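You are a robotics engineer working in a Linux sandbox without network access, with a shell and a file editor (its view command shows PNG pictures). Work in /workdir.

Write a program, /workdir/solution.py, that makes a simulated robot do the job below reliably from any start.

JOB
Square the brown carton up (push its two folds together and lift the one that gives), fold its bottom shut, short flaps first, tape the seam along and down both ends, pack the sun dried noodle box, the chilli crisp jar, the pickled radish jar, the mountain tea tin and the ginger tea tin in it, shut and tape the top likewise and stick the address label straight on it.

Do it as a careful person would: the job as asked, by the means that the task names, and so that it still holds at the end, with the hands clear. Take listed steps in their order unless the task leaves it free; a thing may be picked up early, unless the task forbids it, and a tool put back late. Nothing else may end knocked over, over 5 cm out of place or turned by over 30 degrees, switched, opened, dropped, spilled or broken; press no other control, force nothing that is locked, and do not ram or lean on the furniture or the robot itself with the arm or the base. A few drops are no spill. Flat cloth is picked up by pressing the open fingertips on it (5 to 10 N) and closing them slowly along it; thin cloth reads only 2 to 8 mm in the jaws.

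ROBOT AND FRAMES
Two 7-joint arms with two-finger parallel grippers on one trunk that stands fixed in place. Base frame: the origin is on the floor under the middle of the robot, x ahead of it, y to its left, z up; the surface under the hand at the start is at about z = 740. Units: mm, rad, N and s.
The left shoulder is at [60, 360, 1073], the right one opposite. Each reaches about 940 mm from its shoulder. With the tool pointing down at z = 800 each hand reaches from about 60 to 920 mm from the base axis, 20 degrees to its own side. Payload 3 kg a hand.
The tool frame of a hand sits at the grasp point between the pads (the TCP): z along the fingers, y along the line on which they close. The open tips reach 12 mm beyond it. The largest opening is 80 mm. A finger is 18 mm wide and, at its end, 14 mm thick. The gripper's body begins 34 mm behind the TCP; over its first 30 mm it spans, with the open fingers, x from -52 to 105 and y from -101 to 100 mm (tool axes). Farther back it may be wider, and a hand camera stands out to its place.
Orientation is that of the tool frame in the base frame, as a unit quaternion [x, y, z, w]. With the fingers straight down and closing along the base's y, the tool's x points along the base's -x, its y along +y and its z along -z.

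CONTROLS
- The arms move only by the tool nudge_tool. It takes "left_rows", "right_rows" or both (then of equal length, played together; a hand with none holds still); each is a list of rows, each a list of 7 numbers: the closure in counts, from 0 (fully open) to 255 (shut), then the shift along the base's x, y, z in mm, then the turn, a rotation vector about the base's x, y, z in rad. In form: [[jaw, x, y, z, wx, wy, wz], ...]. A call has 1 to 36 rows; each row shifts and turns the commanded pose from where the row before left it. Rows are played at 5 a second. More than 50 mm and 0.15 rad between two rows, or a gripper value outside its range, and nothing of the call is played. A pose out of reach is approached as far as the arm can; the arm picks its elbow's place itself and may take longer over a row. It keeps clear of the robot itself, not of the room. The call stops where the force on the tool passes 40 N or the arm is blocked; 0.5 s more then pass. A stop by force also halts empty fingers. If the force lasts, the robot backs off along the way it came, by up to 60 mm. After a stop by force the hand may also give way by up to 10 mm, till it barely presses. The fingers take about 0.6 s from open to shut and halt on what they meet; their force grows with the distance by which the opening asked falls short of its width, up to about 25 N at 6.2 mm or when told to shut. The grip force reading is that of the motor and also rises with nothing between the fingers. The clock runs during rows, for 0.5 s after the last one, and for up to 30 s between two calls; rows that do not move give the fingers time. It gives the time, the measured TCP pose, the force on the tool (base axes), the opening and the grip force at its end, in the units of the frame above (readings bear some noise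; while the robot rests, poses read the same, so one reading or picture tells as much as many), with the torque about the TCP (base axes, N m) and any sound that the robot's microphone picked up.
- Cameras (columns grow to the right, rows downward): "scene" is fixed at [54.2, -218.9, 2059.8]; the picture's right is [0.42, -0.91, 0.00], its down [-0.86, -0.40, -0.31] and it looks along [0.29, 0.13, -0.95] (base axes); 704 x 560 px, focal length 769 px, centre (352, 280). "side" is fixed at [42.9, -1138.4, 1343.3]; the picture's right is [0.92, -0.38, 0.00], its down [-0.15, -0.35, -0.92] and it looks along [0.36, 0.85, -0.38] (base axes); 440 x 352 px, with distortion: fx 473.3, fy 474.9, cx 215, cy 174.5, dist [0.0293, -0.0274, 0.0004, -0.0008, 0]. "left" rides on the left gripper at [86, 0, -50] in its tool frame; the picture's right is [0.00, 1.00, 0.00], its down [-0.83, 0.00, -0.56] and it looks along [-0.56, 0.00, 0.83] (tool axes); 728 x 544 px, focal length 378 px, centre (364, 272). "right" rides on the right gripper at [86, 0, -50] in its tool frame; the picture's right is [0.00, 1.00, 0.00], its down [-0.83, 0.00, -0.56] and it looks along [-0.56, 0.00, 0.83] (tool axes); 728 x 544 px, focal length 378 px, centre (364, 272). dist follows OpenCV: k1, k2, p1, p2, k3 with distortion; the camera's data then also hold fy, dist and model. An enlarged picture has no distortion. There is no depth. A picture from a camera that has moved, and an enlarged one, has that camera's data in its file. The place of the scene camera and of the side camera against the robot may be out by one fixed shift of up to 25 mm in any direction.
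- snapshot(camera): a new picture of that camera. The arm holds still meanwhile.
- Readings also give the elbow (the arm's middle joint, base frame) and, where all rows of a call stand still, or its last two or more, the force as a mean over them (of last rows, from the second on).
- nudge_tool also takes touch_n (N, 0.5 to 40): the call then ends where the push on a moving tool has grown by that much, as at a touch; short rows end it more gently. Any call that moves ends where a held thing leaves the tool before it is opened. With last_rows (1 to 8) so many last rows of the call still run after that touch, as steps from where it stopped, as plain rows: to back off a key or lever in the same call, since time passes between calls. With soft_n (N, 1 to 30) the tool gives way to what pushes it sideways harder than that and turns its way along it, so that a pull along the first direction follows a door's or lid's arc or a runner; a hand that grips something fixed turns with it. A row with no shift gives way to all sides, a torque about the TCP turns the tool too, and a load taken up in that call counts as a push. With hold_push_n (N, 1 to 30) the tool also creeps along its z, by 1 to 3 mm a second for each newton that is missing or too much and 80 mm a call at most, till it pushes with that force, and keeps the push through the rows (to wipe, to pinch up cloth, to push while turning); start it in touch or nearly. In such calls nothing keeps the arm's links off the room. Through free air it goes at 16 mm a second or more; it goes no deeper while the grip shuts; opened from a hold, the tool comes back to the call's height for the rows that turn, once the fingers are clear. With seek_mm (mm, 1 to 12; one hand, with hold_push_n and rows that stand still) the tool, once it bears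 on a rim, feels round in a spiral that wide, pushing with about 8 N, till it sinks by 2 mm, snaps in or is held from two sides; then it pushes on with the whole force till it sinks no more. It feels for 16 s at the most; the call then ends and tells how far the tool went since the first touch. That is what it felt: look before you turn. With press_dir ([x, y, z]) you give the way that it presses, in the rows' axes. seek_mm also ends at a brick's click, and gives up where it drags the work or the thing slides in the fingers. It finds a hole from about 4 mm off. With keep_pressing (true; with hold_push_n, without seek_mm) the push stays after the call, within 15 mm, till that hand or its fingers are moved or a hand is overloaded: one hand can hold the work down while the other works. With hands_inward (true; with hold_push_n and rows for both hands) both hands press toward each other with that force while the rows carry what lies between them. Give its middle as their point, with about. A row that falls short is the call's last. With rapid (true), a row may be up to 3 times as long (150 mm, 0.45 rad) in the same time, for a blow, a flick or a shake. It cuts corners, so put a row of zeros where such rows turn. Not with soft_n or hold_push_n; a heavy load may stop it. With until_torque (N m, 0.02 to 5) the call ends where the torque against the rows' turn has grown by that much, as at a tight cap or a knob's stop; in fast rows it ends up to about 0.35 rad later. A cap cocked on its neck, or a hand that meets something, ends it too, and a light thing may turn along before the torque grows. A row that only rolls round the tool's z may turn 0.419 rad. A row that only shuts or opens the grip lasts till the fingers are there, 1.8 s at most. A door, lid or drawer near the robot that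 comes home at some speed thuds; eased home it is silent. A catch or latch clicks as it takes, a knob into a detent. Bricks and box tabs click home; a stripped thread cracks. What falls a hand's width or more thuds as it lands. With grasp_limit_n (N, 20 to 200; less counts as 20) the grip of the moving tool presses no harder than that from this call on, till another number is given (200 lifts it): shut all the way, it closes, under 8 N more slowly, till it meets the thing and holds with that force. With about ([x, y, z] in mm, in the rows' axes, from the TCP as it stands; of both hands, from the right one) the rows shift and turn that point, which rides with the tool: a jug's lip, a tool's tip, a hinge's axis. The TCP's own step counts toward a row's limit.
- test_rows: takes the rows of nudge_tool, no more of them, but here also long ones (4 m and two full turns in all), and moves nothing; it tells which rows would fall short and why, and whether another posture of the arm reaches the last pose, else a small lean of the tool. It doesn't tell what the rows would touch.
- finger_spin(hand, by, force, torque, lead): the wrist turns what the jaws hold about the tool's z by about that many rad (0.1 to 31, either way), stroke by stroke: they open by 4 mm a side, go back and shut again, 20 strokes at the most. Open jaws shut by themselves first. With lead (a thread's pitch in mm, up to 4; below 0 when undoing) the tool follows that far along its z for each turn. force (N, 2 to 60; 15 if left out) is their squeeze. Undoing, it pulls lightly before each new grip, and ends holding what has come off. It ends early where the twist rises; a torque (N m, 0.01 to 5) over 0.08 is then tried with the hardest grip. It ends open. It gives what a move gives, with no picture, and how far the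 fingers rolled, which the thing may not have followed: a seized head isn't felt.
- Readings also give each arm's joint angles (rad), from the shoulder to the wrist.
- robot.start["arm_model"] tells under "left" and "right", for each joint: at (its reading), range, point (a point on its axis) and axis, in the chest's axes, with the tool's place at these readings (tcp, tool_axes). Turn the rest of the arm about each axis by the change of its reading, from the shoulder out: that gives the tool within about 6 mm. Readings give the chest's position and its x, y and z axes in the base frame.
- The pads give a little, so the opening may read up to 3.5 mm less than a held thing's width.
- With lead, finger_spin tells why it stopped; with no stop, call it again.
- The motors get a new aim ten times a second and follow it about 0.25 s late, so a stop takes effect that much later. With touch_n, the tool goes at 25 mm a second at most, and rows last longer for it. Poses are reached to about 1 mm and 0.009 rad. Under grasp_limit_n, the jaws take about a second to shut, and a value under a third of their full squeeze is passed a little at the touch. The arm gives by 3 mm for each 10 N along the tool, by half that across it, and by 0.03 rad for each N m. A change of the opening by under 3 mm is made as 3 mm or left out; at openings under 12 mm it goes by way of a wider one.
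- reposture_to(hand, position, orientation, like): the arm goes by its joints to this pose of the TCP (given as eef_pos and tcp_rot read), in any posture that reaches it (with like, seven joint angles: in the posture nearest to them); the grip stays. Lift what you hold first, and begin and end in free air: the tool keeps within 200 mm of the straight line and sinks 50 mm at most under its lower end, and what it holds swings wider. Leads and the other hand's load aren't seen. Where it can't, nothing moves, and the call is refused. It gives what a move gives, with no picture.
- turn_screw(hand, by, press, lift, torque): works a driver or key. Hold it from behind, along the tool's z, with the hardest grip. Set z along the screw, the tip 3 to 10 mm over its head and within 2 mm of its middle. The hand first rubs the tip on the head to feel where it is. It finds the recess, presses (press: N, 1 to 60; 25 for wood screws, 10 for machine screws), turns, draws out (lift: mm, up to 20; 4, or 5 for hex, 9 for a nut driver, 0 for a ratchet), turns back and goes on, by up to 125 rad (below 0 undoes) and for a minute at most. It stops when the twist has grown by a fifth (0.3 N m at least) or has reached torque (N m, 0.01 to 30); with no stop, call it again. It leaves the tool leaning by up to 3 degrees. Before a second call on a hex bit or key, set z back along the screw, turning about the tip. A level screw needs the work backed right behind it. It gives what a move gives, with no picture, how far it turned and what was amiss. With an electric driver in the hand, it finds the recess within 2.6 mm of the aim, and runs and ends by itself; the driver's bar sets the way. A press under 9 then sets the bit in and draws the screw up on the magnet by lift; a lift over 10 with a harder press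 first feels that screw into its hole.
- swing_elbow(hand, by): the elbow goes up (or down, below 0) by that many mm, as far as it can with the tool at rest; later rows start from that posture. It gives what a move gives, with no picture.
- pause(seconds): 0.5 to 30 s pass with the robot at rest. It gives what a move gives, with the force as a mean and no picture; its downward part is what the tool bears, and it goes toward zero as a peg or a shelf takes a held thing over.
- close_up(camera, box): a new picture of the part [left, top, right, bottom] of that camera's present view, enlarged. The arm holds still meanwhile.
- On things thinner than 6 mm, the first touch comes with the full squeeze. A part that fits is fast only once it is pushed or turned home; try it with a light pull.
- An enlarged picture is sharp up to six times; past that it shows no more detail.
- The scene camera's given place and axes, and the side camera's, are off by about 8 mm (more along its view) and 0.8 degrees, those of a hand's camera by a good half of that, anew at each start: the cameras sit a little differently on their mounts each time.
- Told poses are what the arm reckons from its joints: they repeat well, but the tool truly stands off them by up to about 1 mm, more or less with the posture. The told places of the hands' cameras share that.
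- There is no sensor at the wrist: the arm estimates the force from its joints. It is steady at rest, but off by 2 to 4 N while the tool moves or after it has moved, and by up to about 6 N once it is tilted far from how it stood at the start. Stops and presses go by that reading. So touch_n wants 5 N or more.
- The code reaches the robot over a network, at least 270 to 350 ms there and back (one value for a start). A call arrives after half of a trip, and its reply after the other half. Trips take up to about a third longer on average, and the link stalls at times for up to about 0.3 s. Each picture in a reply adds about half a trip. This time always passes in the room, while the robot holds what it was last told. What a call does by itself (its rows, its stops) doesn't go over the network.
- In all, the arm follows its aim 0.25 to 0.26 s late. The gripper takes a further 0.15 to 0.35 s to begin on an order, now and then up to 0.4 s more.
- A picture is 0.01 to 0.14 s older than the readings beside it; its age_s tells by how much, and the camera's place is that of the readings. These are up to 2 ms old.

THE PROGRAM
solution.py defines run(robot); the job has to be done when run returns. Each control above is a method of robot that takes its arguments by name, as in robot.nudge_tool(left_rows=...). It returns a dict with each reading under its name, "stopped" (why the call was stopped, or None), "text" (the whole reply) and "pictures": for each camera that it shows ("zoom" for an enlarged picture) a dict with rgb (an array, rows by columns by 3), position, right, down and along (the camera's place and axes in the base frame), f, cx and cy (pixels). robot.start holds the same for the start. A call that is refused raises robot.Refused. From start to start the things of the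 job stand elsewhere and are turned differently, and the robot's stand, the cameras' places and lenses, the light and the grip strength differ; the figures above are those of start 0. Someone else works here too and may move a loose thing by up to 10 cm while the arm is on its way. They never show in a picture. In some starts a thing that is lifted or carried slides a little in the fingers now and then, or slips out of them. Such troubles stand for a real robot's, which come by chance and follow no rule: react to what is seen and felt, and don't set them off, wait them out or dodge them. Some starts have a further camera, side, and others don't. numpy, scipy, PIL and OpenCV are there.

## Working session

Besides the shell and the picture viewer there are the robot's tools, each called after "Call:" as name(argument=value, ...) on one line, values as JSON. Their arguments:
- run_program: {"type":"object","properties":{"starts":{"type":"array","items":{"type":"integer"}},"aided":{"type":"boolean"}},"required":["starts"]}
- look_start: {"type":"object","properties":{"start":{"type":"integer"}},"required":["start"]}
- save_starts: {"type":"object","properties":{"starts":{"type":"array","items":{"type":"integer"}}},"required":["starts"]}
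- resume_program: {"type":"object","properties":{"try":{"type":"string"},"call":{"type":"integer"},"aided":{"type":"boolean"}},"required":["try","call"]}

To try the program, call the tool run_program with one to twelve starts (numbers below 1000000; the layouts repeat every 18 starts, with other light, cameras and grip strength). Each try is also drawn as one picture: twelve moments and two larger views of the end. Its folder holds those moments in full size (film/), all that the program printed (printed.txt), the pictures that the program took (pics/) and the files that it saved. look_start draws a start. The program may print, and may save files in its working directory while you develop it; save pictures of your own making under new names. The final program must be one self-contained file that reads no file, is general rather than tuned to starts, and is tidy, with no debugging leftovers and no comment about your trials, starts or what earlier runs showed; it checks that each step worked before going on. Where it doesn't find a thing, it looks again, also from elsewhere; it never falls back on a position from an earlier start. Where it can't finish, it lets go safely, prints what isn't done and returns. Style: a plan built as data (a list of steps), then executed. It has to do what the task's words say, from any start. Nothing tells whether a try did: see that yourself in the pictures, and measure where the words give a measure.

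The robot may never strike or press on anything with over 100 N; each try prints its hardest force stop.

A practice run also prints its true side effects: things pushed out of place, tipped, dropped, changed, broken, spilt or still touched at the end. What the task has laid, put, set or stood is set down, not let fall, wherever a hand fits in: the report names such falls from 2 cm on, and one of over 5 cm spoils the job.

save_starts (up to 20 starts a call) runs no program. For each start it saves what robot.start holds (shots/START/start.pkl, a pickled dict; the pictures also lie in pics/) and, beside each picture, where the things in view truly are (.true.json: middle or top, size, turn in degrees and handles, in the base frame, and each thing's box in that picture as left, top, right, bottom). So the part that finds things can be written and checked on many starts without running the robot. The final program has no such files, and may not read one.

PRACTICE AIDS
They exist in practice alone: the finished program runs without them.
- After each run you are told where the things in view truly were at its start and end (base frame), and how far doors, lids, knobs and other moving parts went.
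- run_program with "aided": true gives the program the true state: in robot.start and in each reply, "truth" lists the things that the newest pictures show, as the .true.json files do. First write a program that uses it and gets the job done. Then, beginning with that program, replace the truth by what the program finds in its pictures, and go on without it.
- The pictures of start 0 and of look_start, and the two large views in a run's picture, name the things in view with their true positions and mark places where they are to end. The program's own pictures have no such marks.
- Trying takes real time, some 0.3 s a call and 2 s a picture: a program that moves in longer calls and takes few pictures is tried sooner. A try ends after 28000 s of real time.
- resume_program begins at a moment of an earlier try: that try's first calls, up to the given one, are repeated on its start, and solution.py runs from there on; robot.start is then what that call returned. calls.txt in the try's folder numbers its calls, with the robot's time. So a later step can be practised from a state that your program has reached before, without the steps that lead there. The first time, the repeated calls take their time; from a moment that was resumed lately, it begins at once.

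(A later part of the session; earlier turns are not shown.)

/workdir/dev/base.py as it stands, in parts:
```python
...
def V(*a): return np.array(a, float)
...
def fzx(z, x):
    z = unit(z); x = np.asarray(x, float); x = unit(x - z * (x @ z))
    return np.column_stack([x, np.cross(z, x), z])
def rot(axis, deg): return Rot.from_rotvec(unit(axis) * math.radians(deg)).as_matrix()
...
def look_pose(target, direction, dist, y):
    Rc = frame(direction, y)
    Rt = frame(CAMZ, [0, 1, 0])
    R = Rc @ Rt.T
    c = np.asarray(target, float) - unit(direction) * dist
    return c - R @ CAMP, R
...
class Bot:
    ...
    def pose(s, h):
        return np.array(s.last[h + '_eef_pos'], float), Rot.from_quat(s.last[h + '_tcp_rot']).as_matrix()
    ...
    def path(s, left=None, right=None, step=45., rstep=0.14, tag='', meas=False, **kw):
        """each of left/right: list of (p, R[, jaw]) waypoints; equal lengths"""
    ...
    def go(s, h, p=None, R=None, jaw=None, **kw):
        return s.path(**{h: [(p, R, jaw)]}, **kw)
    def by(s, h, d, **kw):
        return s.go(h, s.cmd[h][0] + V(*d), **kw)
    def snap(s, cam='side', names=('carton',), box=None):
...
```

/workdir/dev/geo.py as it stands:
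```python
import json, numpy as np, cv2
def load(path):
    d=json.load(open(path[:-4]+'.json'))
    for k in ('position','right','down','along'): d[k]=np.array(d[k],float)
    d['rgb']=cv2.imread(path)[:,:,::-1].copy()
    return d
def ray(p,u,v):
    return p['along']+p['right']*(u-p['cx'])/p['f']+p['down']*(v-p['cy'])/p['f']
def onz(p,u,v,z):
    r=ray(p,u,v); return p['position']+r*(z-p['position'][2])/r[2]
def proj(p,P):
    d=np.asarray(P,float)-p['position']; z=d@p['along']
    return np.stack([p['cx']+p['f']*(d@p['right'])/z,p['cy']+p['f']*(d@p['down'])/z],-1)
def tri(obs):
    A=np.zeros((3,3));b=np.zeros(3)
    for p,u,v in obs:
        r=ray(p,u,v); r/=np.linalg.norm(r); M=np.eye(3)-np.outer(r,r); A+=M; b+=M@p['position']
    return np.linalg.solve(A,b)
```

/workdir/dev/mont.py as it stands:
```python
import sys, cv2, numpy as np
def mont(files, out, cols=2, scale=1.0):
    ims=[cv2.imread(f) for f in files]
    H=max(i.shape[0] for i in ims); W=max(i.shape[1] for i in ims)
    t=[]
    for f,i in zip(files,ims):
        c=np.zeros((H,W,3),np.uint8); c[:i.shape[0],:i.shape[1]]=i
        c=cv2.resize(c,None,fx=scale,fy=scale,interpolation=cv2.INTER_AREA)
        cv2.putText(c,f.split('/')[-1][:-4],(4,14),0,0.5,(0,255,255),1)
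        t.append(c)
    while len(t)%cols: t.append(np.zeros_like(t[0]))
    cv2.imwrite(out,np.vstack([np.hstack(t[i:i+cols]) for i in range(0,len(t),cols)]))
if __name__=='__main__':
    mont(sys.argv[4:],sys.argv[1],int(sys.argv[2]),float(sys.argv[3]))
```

Call:
resume_program(try="runs/006_start11", call=22, aided=true)

```text
start 11: the program ran to its end; ended at 64 s after 11 calls; force stops 0; side effects: gp carton is still touched; gp carton right is still touched; gp carton back is still touched; gp carton left is still touched; picture: runs/008_start11/film.png
truly, at the start (base frame, mm): brown carton middle [378.0, -52.0, 742.0], turned -90.0 degrees; sun dried noodle box middle [630.0, -45.0, 760.0], turned -90.0 degrees; brown carton inside top [336.0, -52.0, 813.0], turned -90.0 degrees; chilli crisp jar middle [311.0, 208.0, 772.0], turned -33.0 degrees; pickled radish jar middle [332.0, 110.0, 772.0], turned 99.0 degrees; mountain tea tin middle [460.0, 184.0, 774.0], turned -88.0 degrees; ginger tea tin middle [518.0, 116.0, 774.0], turned -79.0 degrees; address label middle [625.0, 143.0, 815.0], turned -86.0 degrees; carton leaflet middle [774.0, -150.0, 873.0], turned -90.0 degrees; brown carton back top flap middle [462.0, -192.0, 751.0], turned to 0.0 degrees (shut 90.0, open 0.0); red tape gun middle [500.0, -369.0, 769.0], turned 7.0 degrees; brown carton right top flap middle [458.0, -222.0, 744.0], turned to -0.0 degrees (shut 90.0, open 0.0); brown carton front top flap middle [461.0, -52.0, 742.0], turned to 0.0 degrees (shut 90.0, open 0.0); brown carton left top flap middle [457.0, -22.0, 748.0], turned to 0.0 degrees (shut 90.0, open 0.0); brown carton back wall middle [378.0, -192.0, 751.0], turned to 178.0 degrees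 (shut 90.0, open 0.0); brown carton right wall middle [378.0, -222.0, 744.0], turned to 2.0 degrees (shut 90.0, open 0.0)
truly, at the end (base frame, mm): sun dried noodle box middle [630.0, -45.0, 760.0], turned -90.0 degrees; brown carton inside top [336.0, -44.0, 813.0], turned -90.0 degrees; chilli crisp jar middle [311.0, 208.0, 772.0], turned -33.0 degrees; pickled radish jar middle [559.0, -155.0, 772.0], turned 99.0 degrees; mountain tea tin middle [460.0, 184.0, 774.0], turned -88.0 degrees; ginger tea tin middle [518.0, 116.0, 774.0], turned -79.0 degrees; address label middle [625.0, 143.0, 815.0], turned -86.0 degrees; brown carton left wall middle [379.0, -14.0, 750.0], turned to 3.6 degrees (shut 90.0, open 0.0); brown carton right wall middle [378.0, -215.0, 746.0], turned to 3.6 degrees (shut 90.0, open 0.0); brown carton back wall middle [378.0, -184.0, 754.0], turned to 176.4 degrees (shut 90.0, open 0.0); brown carton right bottom flap middle [298.0, -214.0, 746.0], turned to -0.0 degrees (shut 90.0, open 0.0); brown carton left bottom flap middle [299.0, -14.0, 750.0], turned to 0.0 degrees (shut 90.0, open 0.0); brown carton left top flap middle [459.0, -14.0, 750.0], turned to 0.0 degrees (shut 90.0, open 0.0); brown carton right top flap middle [458.0, -215.0, 746.0], turned to -0.0 degrees (shut 90.0, open 0.0); brown carton back bottom flap middle [294.0, -184.0, 754.0], turned to 0.0 degrees (shut 90.0, open 0.0); brown carton front bottom flap middle [295.0, -44.0, 742.0], turned to 0.0 degrees (shut 90.0, open 0.0)
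truly, parts that move: brown carton back top flap turns from 90 (shut) to 0 (open) degrees: 0 at the start, 0 to 0 on the way, 0 at the end; brown carton right top flap turns from 90 (shut) to 0 (open) degrees: -0 at the start, -0 to -0 on the way, -0 at the end; brown carton front top flap turns from 90 (shut) to 0 (open) degrees: 0 at the start, 0 to 0 on the way, 0 at the end; brown carton left top flap turns from 90 (shut) to 0 (open) degrees: 0 at the start, 0 to 0 on the way, 0 at the end; brown carton back wall turns from 90 (shut) to 0 (open) degrees: 178 at the start, 176.4 to 178 on the way, 176.4 at the end; brown carton right wall turns from 90 (shut) to 0 (open) degrees: 2 at the start, 2 to 3.6 on the way, 3.6 at the end; brown carton left wall turns from 90 (shut) to 0 (open) degrees: 2 at the start, 2 to 3.6 on the way, 3.6 at the end; brown carton left bottom flap turns from 90 (shut) to 0 (open) degrees: 0 at the start, 0 to 0 on the way, 0 at the end
 t 51.5 | l [377.8  65.8 753.6] F[ 1.3 -1.4 -0.6] w0.0 | r [ 378.  -299.4  754.1] F[-0.8 -1.5  0.9] w0.0 
 t 52.9 | l [378.3  63.6 753.7] F[ 0.9  1.1 -0.6] w0.0 | r [ 377.7 -293.6  753.8] F[-1.4 -2.5 -0.4] w0.0 
 t 54.4 | l [378.4  63.8 753.7] F[-0.2  6.2  1.5] w0.0 | r [ 377.4 -293.2  753.8] F[-1.  -6.6  1.4] w0.0 
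 t 55.9 | l [378.4  63.9 753.7] F[0.2 9.8 2.4] w0.0 | r [ 377.4 -293.   753.8] F[ -0.5 -12.2   1.6] w0.0 
    off left [0.4 3.9 0.2] 0.008
    off right [-0.6 -3.  -0.2] 0.008
 t 57.3 | l [378.6  64.  753.8] F[-0.9 15.9  3.5] w0.0 | r [ 377.  -292.8  753.8] F[ -1.7 -17.1   2.8] w0.0 
    off left [0.6 5.5 0.3] 0.011
    off right [-1.  -4.3 -0.2] 0.01
 t 58.7 | l [378.6  64.  753.8] F[-0.4 20.1  5.1] w0.0 | r [ 376.6 -292.9  754. ] F[ -2.  -22.    2.7] w0.0 
    off left [0.6 7.  0.3] 0.015
    off right [-1.4 -5.9  0. ] 0.011
 t 60.2 | l [378.8  64.  753.8] F[ 0.1 23.5  5.5] w0.0 | r [ 376.5 -292.8  754. ] F[ -1.1 -24.9   2.4] w0.0 
    off left [0.8 8.5 0.3] 0.016
    off right [-1.5 -7.3  0. ] 0.014
 t 61.6 | l [378.8  64.  753.8] F[-1.3 26.4  6.4] w0.0 | r [ 376.5 -292.7  754. ] F[ -1.3 -29.1   3.1] w0.0 
    off left [ 0.8 10.   0.3] 0.017
    off right [-1.5 -8.7  0. ] 0.016
   SNAP C left wall 2.0
 t 63.8 | r [ 376.7 -292.4  757.6] F[ -1.  -29.1  -0.7] w0.0 
    off right [-1.3 -8.4 -0.4] 0.016
   SNAP C left wall 3.6
```

```bash
cd /workdir; tail -4 runs/008_start11/calls.txt; cat dev/base.py > solution.py; cat >> solution.py <<'E'

def run(robot):
    b = Bot(robot)
    def arc(a): return V(0, 140 * (1 - math.cos(math.radians(a))), 140 * math.sin(math.radians(a)))
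    a0 = 3.6
    for a1, relax in ((8, 1), (14, 3), (20, 3), (30, 3), (40, 2), (50, 1)):
        p = b.cmd['right'][0]
        b.path(right=[(p + arc(a) - arc(a0) - Y * relax * (a - a0) / (a1 - a0), None) for a in np.linspace(a0, a1, 7)[1:]], tag=str(a1))
        print(b.last['left_force'], b.last['left_eef_pos'])
        b.snap('side', ('left wall', 'inside'), box=[60, 170, 320, 340]); a0 = a1
E
```

```text
30 61.6 s nudge_tool
31 62.0 s close_up
32 63.8 s nudge_tool
33 64.1 s close_up
```

Call:
resume_program(try="runs/008_start11", call=32, aided=true)

```text
start 11: the program ran to its end; ended at 79 s after 12 calls; force stops 0; side effects: gp carton right is still touched; gp carton left is still touched; picture: runs/009_start11/film.png
truly, at the start (base frame, mm): brown carton middle [378.0, -52.0, 742.0], turned -90.0 degrees; sun dried noodle box middle [630.0, -45.0, 760.0], turned -90.0 degrees; brown carton inside top [336.0, -52.0, 813.0], turned -90.0 degrees; chilli crisp jar middle [311.0, 208.0, 772.0], turned -33.0 degrees; pickled radish jar middle [332.0, 110.0, 772.0], turned 99.0 degrees; mountain tea tin middle [460.0, 184.0, 774.0], turned -88.0 degrees; ginger tea tin middle [518.0, 116.0, 774.0], turned -79.0 degrees; address label middle [625.0, 143.0, 815.0], turned -86.0 degrees; carton leaflet middle [774.0, -150.0, 873.0], turned -90.0 degrees; brown carton back top flap middle [462.0, -192.0, 751.0], turned to 0.0 degrees (shut 90.0, open 0.0); red tape gun middle [500.0, -369.0, 769.0], turned 7.0 degrees; brown carton right top flap middle [458.0, -222.0, 744.0], turned to -0.0 degrees (shut 90.0, open 0.0); brown carton front top flap middle [461.0, -52.0, 742.0], turned to 0.0 degrees (shut 90.0, open 0.0);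 brown carton left top flap middle [457.0, -22.0, 748.0], turned to 0.0 degrees (shut 90.0, open 0.0); brown carton back wall middle [378.0, -192.0, 751.0], turned to 178.0 degrees (shut 90.0, open 0.0); brown carton right wall middle [378.0, -222.0, 744.0], turned to 2.0 degrees (shut 90.0, open 0.0)
truly, at the end (base frame, mm): sun dried noodle box middle [630.0, -45.0, 760.0], turned -90.0 degrees; brown carton inside top [336.0, -55.0, 814.0], turned -90.0 degrees; chilli crisp jar middle [311.0, 208.0, 772.0], turned -33.0 degrees; pickled radish jar middle [559.0, -155.0, 772.0], turned 99.0 degrees; mountain tea tin middle [460.0, 184.0, 774.0], turned -88.0 degrees; ginger tea tin middle [518.0, 116.0, 774.0], turned -79.0 degrees; address label middle [625.0, 143.0, 815.0], turned -86.0 degrees; brown carton left wall middle [379.0, 5.0, 801.0], turned to 54.0 degrees (shut 90.0, open 0.0); brown carton right wall middle [378.0, -198.0, 800.0], turned to 54.0 degrees (shut 90.0, open 0.0); brown carton left top flap middle [459.0, 5.0, 801.0], turned to 0.0 degrees (shut 90.0, open 0.0); brown carton left bottom flap middle [299.0, 5.0, 801.0], turned to 0.0 degrees (shut 90.0, open 0.0); brown carton right bottom flap middle [298.0, -198.0, 800.0], turned to -0.0 degrees (shut 90.0, open 0.0); brown carton right top flap middle [458.0, -198.0, 800.0], turned to -0.0 degrees (shut 90.0, open 0.0); brown carton back wall middle [378.0, -138.0, 859.0], turned to 126.0 degrees (shut 90.0, open 0.0); brown carton back bottom flap middle [294.0, -137.0, 859.0], turned to 0.0 degrees (shut 90.0, open 0.0); brown carton back top flap middle [462.0, -138.0, 859.0], turned to 0.0 degrees (shut 90.0, open 0.0)
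truly, parts that move: brown carton back top flap turns from 90 (shut) to 0 (open) degrees: 0 at the start, 0 to 0 on the way, 0 at the end; brown carton right top flap turns from 90 (shut) to 0 (open) degrees: -0 at the start, -0 to -0 on the way, -0 at the end; brown carton front top flap turns from 90 (shut) to 0 (open) degrees: 0 at the start, 0 to 0 on the way, 0 at the end; brown carton left top flap turns from 90 (shut) to 0 (open) degrees: 0 at the start, 0 to 0 on the way, 0 at the end; brown carton back wall turns from 90 (shut) to 0 (open) degrees: 178 at the start, 126 to 178 on the way, 126 at the end; brown carton right wall turns from 90 (shut) to 0 (open) degrees: 2 at the start, 2 to 54 on the way, 54 at the end; brown carton left wall turns from 90 (shut) to 0 (open) degrees: 2 at the start, 2 to 54 on the way, 54 at the end; brown carton left bottom flap turns from 90 (shut) to 0 (open) degrees: 0 at the start, 0 to 0 on the way, 0 at the end
8 t 65.8 | r [ 376.6 -291.5  768.9] F[  0.3 -28.2   1.8] w0.0 
[-0.3, 29.0, 6.6] [378.8, 63.5, 753.6]
   SNAP C inside [336.0, -44.0, 813.0] y-90.0 tNone; C left wall 8.2
14 t 68.4 | r [ 377.1 -290.3  783.2] F[  0.8 -23.2   2.1] w0.0 
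[1.3, 24.9, 4.3] [379.3, 62.9, 753.7]
   SNAP C inside [337.0, -46.0, 813.0] y-90.0 tNone; C left wall 15.1
20 t 71.0 | r [ 377.4 -286.6  798.5] F[  0.6 -15.9   4.4] w0.0 
    off right [0.1 5.  1.7] 0.011
[1.6, 17.0, 3.5] [379.2, 60.2, 753.8]
   SNAP C inside [337.0, -49.0, 813.0] y-90.0 tNone; C left wall 23.6
30 t 73.5 | r [ 377.5 -277.8  820.4] F[  0.2 -11.8   4.5] w0.0 
    off right [0.2 6.5 1.5] 0.013
[1.1, 12.7, 1.3] [378.7, 58.4, 753.4]
   SNAP C inside [336.0, -51.0, 813.0] y-90.0 tNone; C left wall 33.9
40 t 76.1 | r [ 377.7 -263.8  840.9] F[ 0.3 -7.   3.4] w0.0 
    off right [0.4 8.5 2. ] 0.014
[0.6, 7.9, -1.6] [378.3, 56.8, 753.3]
   SNAP C inside [336.0, -53.0, 813.0] y-90.0 tNone; C left wall 44.7
50 t 78.6 | r [ 377.5 -249.1  856.9] F[  1.4 -11.3  -0.9] w0.0 
    off right [0.2 7.  0.7] 0.012
[0.7, 10.3, 2.8] [378.7, 57.2, 754.5]
   SNAP C inside [336.0, -55.0, 814.0] y-90.0 tNone; C left wall 54.0
```

```bash
cd /workdir; cat dev/base.py > solution.py; cat >> solution.py <<'E'

def run(robot):
    b = Bot(robot)
    for k in range(3):
        b.by('left', [0, 5, 0], step=2); print(b.last['right_force'])
        b.snap('side', ('left wall', 'inside'), box=[60, 170, 320, 340])
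    b.by('left', [0, 25, 3], step=4); print(b.last['right_force'])
    b.snap('side', ('left wall', 'inside'), box=[60, 170, 320, 340])
    b.by('right', [0, -50, 0], step=4)
    b.snap('side', ('left wall', 'inside'), box=[60, 170, 320, 340])
    robot.pause(seconds=10)
    b.snap('side', ('left wall', 'inside'), box=[60, 170, 320, 340])
E
```

```text
(no output)
```

Call:
resume_program(try="runs/009_start11", call=43, aided=true)

```text
start 11: the program ran to its end; ended at 103 s after 12 calls; force stops 0; side effects: none; picture: runs/010_start11/film.png
truly, at the start (base frame, mm): brown carton middle [378.0, -52.0, 742.0], turned -90.0 degrees; sun dried noodle box middle [630.0, -45.0, 760.0], turned -90.0 degrees; brown carton inside top [336.0, -52.0, 813.0], turned -90.0 degrees; chilli crisp jar middle [311.0, 208.0, 772.0], turned -33.0 degrees; pickled radish jar middle [332.0, 110.0, 772.0], turned 99.0 degrees; mountain tea tin middle [460.0, 184.0, 774.0], turned -88.0 degrees; ginger tea tin middle [518.0, 116.0, 774.0], turned -79.0 degrees; address label middle [625.0, 143.0, 815.0], turned -86.0 degrees; carton leaflet middle [774.0, -150.0, 873.0], turned -90.0 degrees; brown carton back top flap middle [462.0, -192.0, 751.0], turned to 0.0 degrees (shut 90.0, open 0.0); red tape gun middle [500.0, -369.0, 769.0], turned 7.0 degrees; brown carton right top flap middle [458.0, -222.0, 744.0], turned to -0.0 degrees (shut 90.0, open 0.0); brown carton front top flap middle [461.0, -52.0, 742.0], turned to 0.0 degrees (shut 90.0, open 0.0); brown carton left top flap middle [457.0, -22.0, 748.0], turned to 0.0 degrees (shut 90.0, open 0.0); brown carton back wall middle [378.0, -192.0, 751.0], turned to 178.0 degrees (shut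 90.0, open 0.0); brown carton right wall middle [378.0, -222.0, 744.0], turned to 2.0 degrees (shut 90.0, open 0.0)
truly, at the end (base frame, mm): brown carton middle [378.0, -25.0, 742.0], turned -90.0 degrees; sun dried noodle box middle [630.0, -45.0, 760.0], turned -90.0 degrees; brown carton inside top [336.0, -25.0, 814.0], turned -90.0 degrees; chilli crisp jar middle [311.0, 208.0, 772.0], turned -33.0 degrees; pickled radish jar middle [559.0, -155.0, 772.0], turned 99.0 degrees; mountain tea tin middle [460.0, 184.0, 774.0], turned -88.0 degrees; ginger tea tin middle [518.0, 116.0, 774.0], turned -79.0 degrees; address label middle [625.0, 143.0, 815.0], turned -86.0 degrees; brown carton left wall middle [378.0, 9.0, 768.0], turned to 19.1 degrees (shut 90.0, open 0.0); brown carton left top flap middle [458.0, 10.0, 768.0], turned to 0.0 degrees (shut 90.0, open 0.0); brown carton left bottom flap middle [298.0, 9.0, 768.0], turned to 0.0 degrees (shut 90.0, open 0.0); brown carton right wall middle [378.0, -192.0, 765.0], turned to 19.1 degrees (shut 90.0, open 0.0); brown carton front top flap middle [462.0, -25.0, 742.0], turned to -0.0 degrees (shut 90.0, open 0.0); brown carton front bottom flap middle [294.0, -25.0, 742.0], turned to -0.0 degrees (shut 90.0, open 0.0); brown carton back wall middle [378.0, -157.0, 791.0], turned to 160.9 degrees (shut 90.0, open 0.0); brown carton right bottom flap middle [298.0, -192.0, 765.0], turned to -0.0 degrees (shut 90.0, open 0.0)
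truly, parts that move: brown carton back top flap turns from 90 (shut) to 0 (open) degrees: 0 at the start, 0 to 0 on the way, 0 at the end; brown carton right top flap turns from 90 (shut) to 0 (open) degrees: -0 at the start, -0 to -0 on the way, -0 at the end; brown carton front top flap turns from 90 (shut) to 0 (open) degrees: 0 at the start, 0 to 0 on the way, -0 at the end; brown carton left top flap turns from 90 (shut) to 0 (open) degrees: 0 at the start, 0 to 0 on the way, 0 at the end; brown carton back wall turns from 90 (shut) to 0 (open) degrees: 178 at the start, 126.1 to 178 on the way, 160.9 at the end; brown carton right wall turns from 90 (shut) to 0 (open) degrees: 2 at the start, 2 to 53.9 on the way, 19.1 at the end; brown carton left wall turns from 90 (shut) to 0 (open) degrees: 3.6 at the start, 3.6 to 53.9 on the way, 19.1 at the end; brown carton right bottom flap turns from 90 (shut) to 0 (open) degrees: -0 at the start, -0 to -0 on the way, -0 at the end
 t 80.1 | l [378.3  59.3 755.3] F[2.4 3.1 1.3] w0.0 
[0.8, -6.1, -1.5]
   SNAP C inside [336.0, -54.0, 814.0] y-90.0 tNone; C left wall 53.9
 t 82.1 | l [378.2  64.4 754. ] F[ 2.2 -0.2 -1.5] w0.0 
[0.7, -2.9, -1.7]
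   SNAP C inside [336.0, -44.0, 817.0] y-90.0 tNone; C left wall 48.4
 t 84.1 | l [378.2  69.9 753.9] F[ 2.5 -0.6 -1.3] w0.0 
[0.7, -2.5, -1.7]
   SNAP C inside [336.0, -37.0, 819.0] y-90.0 tNone; C left wall 43.6
 t 86.9 | l [378.3  94.8 756.6] F[-0.7 -0.9 -0.3] w0.0 
[0.7, -1.3, -1.8]
   SNAP C inside [336.0, -25.0, 814.0] y-90.0 tNone; C left wall 19.1
 t 90.9 | r [ 377.8 -296.1  856.9] F[ 1.1 -1.2 -0.1] w0.0 
    off right [-0.4  3.2  0.2] 0.003
   SNAP C inside [336.0, -25.0, 814.0] y-90.0 tNone; C left wall 19.1
   SNAP C inside [336.0, -25.0, 814.0] y-90.0 tNone; C left wall 19.1
```

```bash
cd /workdir; python3 - <<'E'
import sys; sys.path.insert(0,'dev')
from geo import *
np.set_printoptions(precision=1,suppress=True)
P='runs/003_start0/pics/'
a=load(P+'006_right.png'); b=load(P+'011_right.png'); z=load(P+'012_zoom.png')
def g(p,o,yaw=-3.4):
    c,s=np.cos(np.radians(yaw)),np.sin(np.radians(yaw)); d=p[:2]-o[:2]
    return np.array([c*d[0]+s*d[1],-s*d[0]+c*d[1]])
o=onz(a,315,287,794)
print('view a rel roll: roller',g(onz(a,162,188,796),o),'handle',[g(onz(a,u,v,786),o) for u,v in ((404,239),(404,266),(589,250),(589,276))],'plate',[g(onz(a,u,v,742),o) for u,v in ((415,306),(418,237),(276,213),(215,198))])
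o2=onz(b,507,39,794)
print(o,o2,'view b', g(onz(z,319,299,796),o2), g(onz(z,603,197,796),o2), g(onz(z,504,100,796),o2))
E
cat > dev/kin.py <<'E'
import numpy as np, pickle
from scipy.spatial.transform import Rotation as Rot
def rodr(a, t):
    K = np.array([[0, -a[2], a[1]], [a[2], 0, -a[0]], [-a[1], a[0], 0]])
    return np.eye(3) + np.sin(t) * K + (1 - np.cos(t)) * K @ K
class Arm:
    def __init__(s, m, chest):
        s.at = np.array(m['at']); s.lim = np.array(m['range'])
        s.pt = np.array(m['point']) + chest; s.ax = np.array(m['axis']); s.ax /= np.linalg.norm(s.ax, axis=1)[:, None]
        s.p = np.array(m['tcp']) + chest; s.R = Rot.from_matrix(np.array(m['tool_axes']).T).as_matrix()
    def fk(s, q):
        R = np.eye(3); t = np.zeros(3); P = []; A = []
        for i in range(7):
            P.append(R @ s.pt[i] + t); A.append(R @ s.ax[i])
            r = rodr(s.ax[i], q[i] - s.at[i]); t = t + R @ (s.pt[i] - r @ s.pt[i]); R = R @ r
        return R @ s.p + t, R @ s.R, np.array(P), np.array(A)
    def ik(s, p, R, q, it=60, q0=None):
        q = np.array(q, float)
        for k in range(it):
            pp, RR, P, A = s.fk(q)
            e = np.r_[(p - pp) / 300, Rot.from_matrix(R @ RR.T).as_rotvec()]
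            if np.linalg.norm(e) < 1e-4 and q0 is None: break
            J = np.vstack([np.cross(A, pp - P).T / 300, A.T])
            mid = s.lim.mean(1); half = (s.lim[:, 1] - s.lim[:, 0]) / 2
            w = np.clip(1.02 - ((q - mid) / half) ** 6, 0.02, 1)
            Jp = (w[:, None] * J.T) @ np.linalg.inv(J @ (w[:, None] * J.T) + 1e-4 * np.eye(6))
            d = Jp @ e
            if q0 is not None: d += (np.eye(7) - Jp @ J) @ (0.2 * (q0 - q))
            q = np.clip(q + d * min(1, 0.3 / (np.abs(d).max() + 1e-9)), s.lim[:, 0], s.lim[:, 1])
        pp, RR, P, A = s.fk(q)
        return q, np.linalg.norm(p - pp), Rot.from_matrix(R @ RR.T).magnitude()
def arms(start=0):
    st = pickle.load(open(f'/workdir/shots/{start}/start.pkl', 'rb'))
    return {h: Arm(st['arm_model'][h], np.array(st['chest position'])) for h in ('left', 'right')}
E
python3 - <<'E'
import sys; sys.path.insert(0,'/workdir/dev')
from kin import *
np.set_printoptions(precision=2,suppress=True)
A=arms()
for h,q in (('right',[0.232, -0.576, 0.168, 2.482, -0.002, 1.002, 0.389]),('left',[0.091, -0.504, -0.012, 2.499, -0.007, 1.147, 0.082]),('right',[0]*7),('left',[0]*7)):
    p,R,P,Ax=A[h].fk(q); print(h,p,Rot.from_matrix(R).as_quat()); print(np.hstack([P,Ax]))
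E
```

```text
view a rel roll: roller [106.8 -61.2] handle [array([-59.6, -36.8]), array([-60.7, -17.9]), array([-190. ,  -36.4]), array([-191.1,  -18.1])] plate [array([-76.2,  13.7]), array([-75.4, -42.9]), array([ 41.9, -56. ]), array([ 92.4, -65.4])]
[ 468.3 -399.8  794. ] [ 472.6 -395.9  794. ] view b [108.9 -62.2] [ 97.4 -35.4] [ 88.6 -45.5]
right [ 449.4  -200.23 1150.55] [ 0.    0.99 -0.    0.12]
[[  60.   -360.1  1073.1     0.      0.      1.  ]
 [  60.   -360.1  1073.1    -0.23    0.97    0.  ]
 [-107.5  -399.69 1338.12   -0.53   -0.13    0.84]
 [ -44.29 -370.51 1382.4    -0.36    0.93   -0.09]
 [ 320.08 -232.88 1331.64    0.89    0.32   -0.33]
 [ 320.08 -232.88 1331.64   -0.36    0.93   -0.09]
 [ 425.12 -200.02 1247.56    0.24   -0.     -0.97]]
left [ 450.25  329.68 1099.77] [ 0.  1.  0. -0.]
[[  60.    359.9  1073.1     0.      0.     -1.  ]
 [  60.    359.9  1073.1     0.09    1.      0.  ]
 [ -91.98  373.8  1349.79    0.48   -0.04   -0.88]
 [ -19.97  368.17 1389.7     0.08    1.     -0.01]
 [ 362.62  336.86 1306.76   -0.91    0.08    0.41]
 [ 362.62  336.86 1306.76    0.08    1.      0.  ]
 [ 450.34  329.54 1199.77    0.     -0.      1.  ]]
right [ -27.91 -360.08 1980.11] [-0.  0.  0.  1.]
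[[  60.   -360.1  1073.1     0.      0.      1.  ]
 [  60.   -360.1  1073.1     0.      1.      0.  ]
 [  60.01 -360.12 1389.11    0.     -0.      1.  ]
 [ 142.51 -360.05 1389.08   -0.      1.     -0.  ]
 [  60.05 -360.15 1773.12    0.      0.      1.  ]
 [  60.05 -360.15 1773.12   -0.      1.     -0.  ]
 [ -27.9  -360.08 1880.11    0.      0.      1.  ]]
left [ -27.94  359.99 1980.09] [ 0.  0. -0.  1.]
[[  60.    359.9  1073.1     0.      0.     -1.  ]
 [  60.    359.9  1073.1     0.      1.      0.  ]
 [  59.99  359.92 1389.09    0.     -0.     -1.  ]
 [ 142.51  359.86 1389.15    0.      1.      0.  ]
 [  60.08  359.93 1773.13    0.      0.     -1.  ]
 [  60.08  359.93 1773.13    0.      1.      0.  ]
 [ -27.99  359.9  1880.09   -0.      0.     -1.  ]]
```

```bash
cd /workdir; cat dev/base.py > solution.py; cat >> solution.py <<'E'

ROLLER = V(-186, -34.4, 0)
def gun_pose(roller, lean):
    """lean: degrees by which the handle leans toward the pull (-x)"""
    R = rot(Y, -lean) @ fzx(Y, Z)
    return V(*roller) - R @ ROLLER, R
def run(robot):
    b = Bot(robot)
    G = rot(Z, 7); h = V(409, -398, 769) + G @ V(47, 0, 0)
    R = G @ fzx(-Z, -X)
    b.go('right', h + V(0, 0, 150), R, 100)
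    b.snap('right', ('gun',))
    b.go('right', h + V(0, 0, 0), step=25)
    b.snap('right', ('gun',))
    b.go('right', jaw=255); print(b.last['right_gripper_force'])
    b.by('right', [0, 0, 60], step=15)
    b.snap('right', ('gun',)); print(b.last['right_ft_torque'])
    b.go('right', h + V(-30, 0, 250))
    b.go('left', [400, 10, 860], rot(X, -15) @ fzx(-Z, Y), 255)
    p, R = gun_pose([450, -190, 850], 0)
    b.go('right', p, R); print(b.last['right_joint angles'], b.last['right_ft_torque'])
    b.snap('side', ('gun',))
    b.go('left', [400, 10, 775]); b.go('left', [400, 10, 750], touch_n=8, step=3); b.by('left', [0, 0, -3])
    b.snap('left', ('gun',))
    b.go('right', *gun_pose([470, -190, 780], 0))
    b.go('right', *gun_pose([470, -190, 755], 0), touch_n=6, step=2)
    b.snap('side', ('gun', 'tape'), box=[120, 190, 280, 318])
E
```

```text
(no output)
```

Call:
run_program(starts=[11], aided=true)

```text
start 11: the program ran to its end; ended at 30 s after 18 calls; force stops 0; side effects: gp carton left is still touched; gp gun is still touched; picture: runs/011_start11/film.png
truly, at the start (base frame, mm): brown carton middle [378.0, -52.0, 742.0], turned -90.0 degrees; sun dried noodle box middle [630.0, -45.0, 760.0], turned -90.0 degrees; brown carton inside top [336.0, -52.0, 813.0], turned -90.0 degrees; chilli crisp jar middle [311.0, 208.0, 772.0], turned -33.0 degrees; pickled radish jar middle [332.0, 110.0, 772.0], turned 99.0 degrees; mountain tea tin middle [460.0, 184.0, 774.0], turned -88.0 degrees; ginger tea tin middle [518.0, 116.0, 774.0], turned -79.0 degrees; address label middle [625.0, 143.0, 815.0], turned -86.0 degrees; carton leaflet middle [774.0, -150.0, 873.0], turned -90.0 degrees; brown carton back top flap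 middle [462.0, -192.0, 751.0], turned to 0.0 degrees (shut 90.0, open 0.0); red tape gun middle [500.0, -369.0, 769.0], turned 7.0 degrees; brown carton right top flap middle [458.0, -222.0, 744.0], turned to -0.0 degrees (shut 90.0, open 0.0); brown carton front top flap middle [461.0, -52.0, 742.0], turned to 0.0 degrees (shut 90.0, open 0.0); brown carton left top flap middle [457.0, -22.0, 748.0], turned to 0.0 degrees (shut 90.0, open 0.0); brown carton back wall middle [378.0, -192.0, 751.0], turned to 178.0 degrees (shut 90.0, open 0.0); brown carton right wall middle [378.0, -222.0, 744.0], turned to 2.0 degrees (shut 90.0, open 0.0)
truly, at the end (base frame, mm): brown carton middle [378.0, -52.0, 742.0], turned -90.0 degrees; sun dried noodle box middle [630.0, -45.0, 760.0], turned -90.0 degrees; brown carton inside top [336.0, -52.0, 813.0], turned -90.0 degrees; chilli crisp jar middle [311.0, 208.0, 772.0], turned -33.0 degrees; pickled radish jar middle [332.0, 110.0, 772.0], turned 99.0 degrees; mountain tea tin middle [460.0, 184.0, 774.0], turned -88.0 degrees; ginger tea tin middle [518.0, 116.0, 774.0], turned -79.0 degrees; address label middle [625.0, 143.0, 815.0], turned -86.0 degrees; brown carton left wall middle [378.0, -22.0, 748.0], turned to 2.0 degrees (shut 90.0, open 0.0); brown carton left top flap middle [458.0, -22.0, 748.0], turned to 0.0 degrees (shut 90.0, open 0.0); red tape gun middle [522.0, -174.0, 902.0], turned 89.0 degrees; brown carton front top flap middle [462.0, -52.0, 742.0], turned to 0.0 degrees (shut 90.0, open 0.0); brown carton left bottom flap middle [298.0, -22.0, 748.0], turned to 0.0 degrees (shut 90.0, open 0.0); brown carton front bottom flap middle [294.0, -52.0, 742.0], turned to 0.0 degrees (shut 90.0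, open 0.0); brown carton back top flap middle [462.0, -192.0, 750.0], turned to 0.5 degrees (shut 90.0, open 0.0); brown carton back wall middle [378.0, -192.0, 751.0], turned to 178.0 degrees (shut 90.0, open 0.0)
truly, parts that move: brown carton back top flap turns from 90 (shut) to 0 (open) degrees: 0 at the start, 0 to 0.5 on the way, 0.5 at the end; brown carton right top flap turns from 90 (shut) to 0 (open) degrees: -0 at the start, -0 to -0 on the way, -0 at the end; brown carton front top flap turns from 90 (shut) to 0 (open) degrees: 0 at the start, 0 to 0 on the way, 0 at the end; brown carton left top flap turns from 90 (shut) to 0 (open) degrees: 0 at the start, 0 to 0 on the way, 0 at the end; brown carton back wall turns from 90 (shut) to 0 (open) degrees: 178 at the start, 178 to 178 on the way, 178 at the end; brown carton right wall turns from 90 (shut) to 0 (open) degrees: 2 at the start, 2 to 2 on the way, 2 at the end; brown carton right bottom flap turns from 90 (shut) to 0 (open) degrees: -0 at the start, -0 to -0 on the way, -0 at the end; brown carton back bottom flap turns from 90 (shut) to 0 (open) degrees: 0 at the start, 0 to 0 on the way, 0 at the end
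 t 2.1 | r [ 455.1 -392.4  918.7] F[-0.3  0.  -0.9] w49.0 
   SNAP red tape gun [500.0, -369.0, 769.0] y7.0 t0
 t 4.7 | r [ 455.7 -392.3  769. ] F[-0.7 -0.3  1.5] w49.0 
   SNAP red tape gun [500.0, -369.0, 769.0] y7.0 t0
 t 6.7 | r [ 455.5 -392.4  768.9] F[ 0.1 -0.8  1.5] w22.0 
25.6
 t 8.3 | r [ 455.3 -392.4  829.2] F[-1.  -0.4 -3.8] w22.0 
   SNAP red tape gun [498.0, -370.0, 813.0] y7.0 t18
[-0.09, 0.1, -0.15]
 t 11.5 | r [ 426.  -392.1 1018.7] F[-0.7 -0.1 -4.6] w22.0 
 t 14.7 | l [400.2  10.6 859.2] F[ 1.4  0.6 -0.9] w0.0 
 t 19.5 | r [ 483.7 -190.4 1036.4] F[ 2.1  1.8 -3.5] w22.0 
[0.065, 0.045, -0.166, 2.513, 1.492, 1.63, 0.578] [0.22, 0.13, 0.24]
   SNAP red tape gun [502.0, -174.0, 991.0] y89.0 t109
 t 21.2 | l [400.2  10.2 774.6] F[ 1.7 -0.6 -0.7] w0.0 
 t 23.4 | l [400.3  10.1 762.5] F[ 1.  -0.3  1.2] w0.0 stopped in row 7 (left hand): the force on the tool changed by as much as was asked; the commanded pose now lies on the row's line, as far along as the tool got
    off left [ 0.3  0.1 12.5] 0.003
 t 24.5 | l [400.3  10.1 762.3] F[-0.5  0.3  7.6] w0.0 
   SNAP red tape gun [502.0, -174.0, 991.0] y89.0 t109
 t 26.2 | r [ 504.3 -190.9  966.1] F[ 1.5  1.1 -2.3] w22.0 
 t 29.6 | r [ 504.7 -190.7  947.6] F[ 0.7  3.3 -2.2] w22.0 stopped in row 13 (right hand): the force on the tool changed by as much as was asked; the commanded pose now lies on the row's line, as far along as the tool got
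    off right [ 0.3 -0.7  6.6] 0.003
   SNAP red tape gun [522.0, -174.0, 903.0] y89.0 t109
```

```bash
cd /workdir; python3 dev/mont.py pics/m.png 3 0.8 $(ls runs/011_start11/pics/*.png | tail -n 6)
```

```text
(no output)
```

View /workdir/pics/m.png

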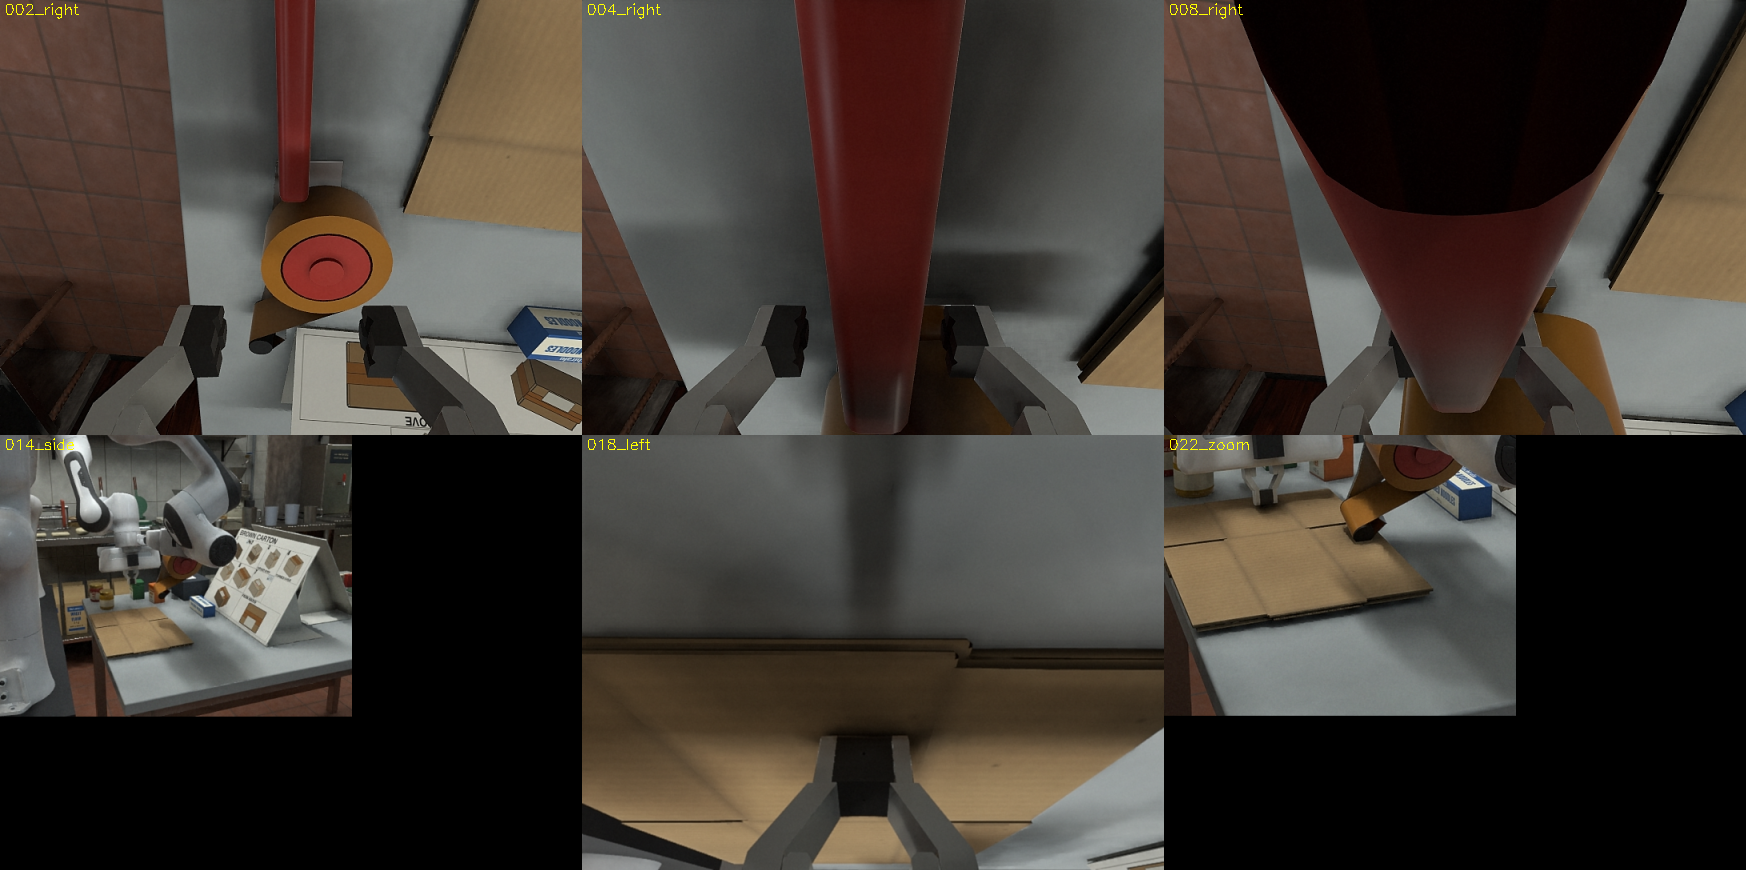

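```bash
cd /workdir; cat dev/base.py > solution.py; cat >> solution.py <<'E'

DROOP = rot(Y, 19)      # gun axes (hand-like) in the tool frame
ROLLER = DROOP @ V(-186, -34.4, 0)
def gun_pose(roller, lean):
    R = rot(Y, -lean) @ fzx(Y, Z) @ DROOP.T
    return V(*roller) - R @ ROLLER, R
def run(robot):
    b = Bot(robot)
    b.go('left', [400, 60, 900])
    p, R = look_pose([420, -190, 770], [0, -1, -0.45], 270, [1, 0, 0])
    b.go('left', p, R)
    box = [164, 122, 564, 422]
    b.go('right', *gun_pose([470, -190, 785], 0)); print(b.last['right_joint angles'])
    b.snap('left', ('gun', 'tape'), box=box)
    b.go('right', *gun_pose([470, -190, 755], 0), touch_n=6, step=2)
    z = (b.pose('right')[0] + b.pose('right')[1] @ ROLLER)[2]; print('roller z', z)
    b.go('right', *gun_pose([470, -190, z - 3], 0))
    b.snap('left', ('gun', 'tape'), box=box)
    for x in (450, 410, 350):
        b.go('right', *gun_pose([x, -190, z - 3], 0), step=5); print(b.last['right_ft_torque'])
        b.snap('left', ('gun', 'tape', 'inside'), box=box)
    b.go('right', *gun_pose([340, -190, z + 25], 0), step=5)
    b.snap('left', ('gun', 'tape', 'inside'), box=box)
E
```

```text
(no output)
```

Call:
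resume_program(try="runs/011_start11", call=10, aided=true)

```text
start 11: the program ran to its end; ended at 41 s after 15 calls; force stops 0; side effects: gp gun is still touched; picture: runs/012_start11/film.png
truly, at the start (base frame, mm): brown carton middle [378.0, -52.0, 742.0], turned -90.0 degrees; sun dried noodle box middle [630.0, -45.0, 760.0], turned -90.0 degrees; brown carton inside top [336.0, -52.0, 813.0], turned -90.0 degrees; chilli crisp jar middle [311.0, 208.0, 772.0], turned -33.0 degrees; pickled radish jar middle [332.0, 110.0, 772.0], turned 99.0 degrees; mountain tea tin middle [460.0, 184.0, 774.0], turned -88.0 degrees; ginger tea tin middle [518.0, 116.0, 774.0], turned -79.0 degrees; address label middle [625.0, 143.0, 815.0], turned -86.0 degrees; carton leaflet middle [774.0, -150.0, 873.0], turned -90.0 degrees; brown carton back top flap middle [462.0, -192.0, 751.0], turned to 0.0 degrees (shut 90.0, open 0.0); red tape gun middle [500.0, -369.0, 769.0], turned 7.0 degrees; brown carton right top flap middle [458.0, -222.0, 744.0], turned to -0.0 degrees (shut 90.0, open 0.0); brown carton front top flap middle [461.0, -52.0, 742.0], turned to 0.0 degrees (shut 90.0, open 0.0); brown carton left top flap middle [457.0, -22.0, 748.0], turned to 0.0 degrees (shut 90.0, open 0.0); brown carton back wall middle [378.0, -192.0, 751.0], turned to 178.0 degrees (shut 90.0, open 0.0); brown carton right wall middle [378.0, -222.0, 744.0], turned to 2.0 degrees (shut 90.0, open 0.0)
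truly, at the end (base frame, mm): sun dried noodle box middle [630.0, -45.0, 760.0], turned -90.0 degrees; brown carton inside top [336.0, -52.0, 813.0], turned -90.0 degrees; chilli crisp jar middle [311.0, 208.0, 772.0], turned -33.0 degrees; pickled radish jar middle [332.0, 110.0, 772.0], turned 99.0 degrees; mountain tea tin middle [460.0, 184.0, 774.0], turned -88.0 degrees; ginger tea tin middle [518.0, 116.0, 774.0], turned -79.0 degrees; address label middle [625.0, 143.0, 815.0], turned -86.0 degrees; red tape gun middle [391.0, -189.0, 930.0], turned 141.0 degrees; brown carton left top flap middle [457.0, -22.0, 748.0], turned to -0.0 degrees (shut 90.0, open 0.0); brown carton left wall middle [378.0, -22.0, 748.0], turned to 2.0 degrees (shut 90.0, open 0.0); brown carton front top flap middle [461.0, -52.0, 742.0], turned to 0.0 degrees (shut 90.0, open 0.0); brown carton left bottom flap middle [298.0, -22.0, 748.0], turned to -0.0 degrees (shut 90.0, open 0.0); brown carton front bottom flap middle [294.0, -52.0, 742.0], turned to -0.0 degrees (shut 90.0, open 0.0); brown carton back top flap middle [462.0, -192.0, 750.0], turned to 0.4 degrees (shut 90.0, open 0.0); brown carton back wall middle [378.0, -192.0, 751.0], turned to 178.0 degrees (shut 90.0, open 0.0); brown carton right top flap middle [458.0, -222.0, 744.0], turned to 0.0 degrees (shut 90.0, open 0.0)
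truly, parts that move: brown carton back top flap turns from 90 (shut) to 0 (open) degrees: 0 at the start, 0 to 0.5 on the way, 0.4 at the end; brown carton right top flap turns from 90 (shut) to 0 (open) degrees: -0 at the start, -0 to -0 on the way, 0 at the end; brown carton front top flap turns from 90 (shut) to 0 (open) degrees: 0 at the start, 0 to 0 on the way, 0 at the end; brown carton left top flap turns from 90 (shut) to 0 (open) degrees: 0 at the start, 0 to 0 on the way, -0 at the end; brown carton back wall turns from 90 (shut) to 0 (open) degrees: 178 at the start, 178 to 178 on the way, 178 at the end; brown carton right wall turns from 90 (shut) to 0 (open) degrees: 2 at the start, 2 to 2 on the way, 2 at the end; brown carton right bottom flap turns from 90 (shut) to 0 (open) degrees: -0 at the start, -0 to -0 on the way, -0 at the end; brown carton back bottom flap turns from 90 (shut) to 0 (open) degrees: 0 at the start, 0 to 0 on the way, 0 at the end
 t 20.7 | l [400.1  60.  901. ] F[ 1.4 -0.6 -1.8] w0.0 
 t 22.2 | l [420.  -42.7 883.5] F[ 0.2  1.4 -0.4] w0.0 
 t 23.6 | r [ 504.3 -190.6  971.2] F[ 1.1  3.  -4.7] w22.0 
[0.117, 0.098, -0.127, 2.456, 1.381, 1.316, 0.614]
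   SNAP red tape gun [521.0, -189.0, 923.0] y109.0 t91
 t 27.4 | r [ 504.7 -189.5  953.1] F[ 1.1  2.1 -3.5] w22.0 stopped in row 12 (right hand): the force on the tool changed by as much as was asked; the commanded pose now lies on the row's line, as far along as the tool got
    off right [ 0.3  0.5 12.1] 0.007
roller z 767.2223360601431
 t 28.4 | r [ 504.5 -190.3  952.5] F[2.4 2.3 4.3] w22.0 
   SNAP red tape gun [522.0, -189.0, 904.0] y129.0 t90
 t 30.6 | r [ 485.  -190.9  952.7] F[1.7 2.5 7.1] w22.0 
[0.25, 0.2, 0.06]
   SNAP C inside [336.0, -55.0, 817.0] y-90.0 tNone; red tape gun [502.0, -189.0, 904.0] y132.0 t90
 t 33.6 | r [ 445.1 -190.4  952.8] F[1.8 1.5 6.7] w22.0 
[0.47, 0.19, 0.06]
   SNAP C inside [336.0, -55.0, 817.0] y-90.0 tNone; red tape gun [462.0, -189.0, 905.0] y125.0 t90
 t 37.5 | r [ 385.3 -190.2  952.8] F[2.1 2.9 3.9] w22.0 
[0.61, 0.13, 0.03]
   SNAP C inside [336.0, -55.0, 817.0] y-90.0 tNone; red tape gun [402.0, -189.0, 904.0] y118.0 t91
 t 40.2 | r [ 374.4 -189.9  978. ] F[ 1.4  3.2 -4. ] w22.0 
   SNAP C inside [336.0, -52.0, 813.0] y-90.0 tNone; red tape gun [391.0, -189.0, 930.0] y139.0 t90
```

```bash
cd /workdir; python3 dev/mont.py pics/m.png 3 0.8 $(ls runs/012_start11/pics/*.png | tail -n 6)
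```

```text
(no output)
```

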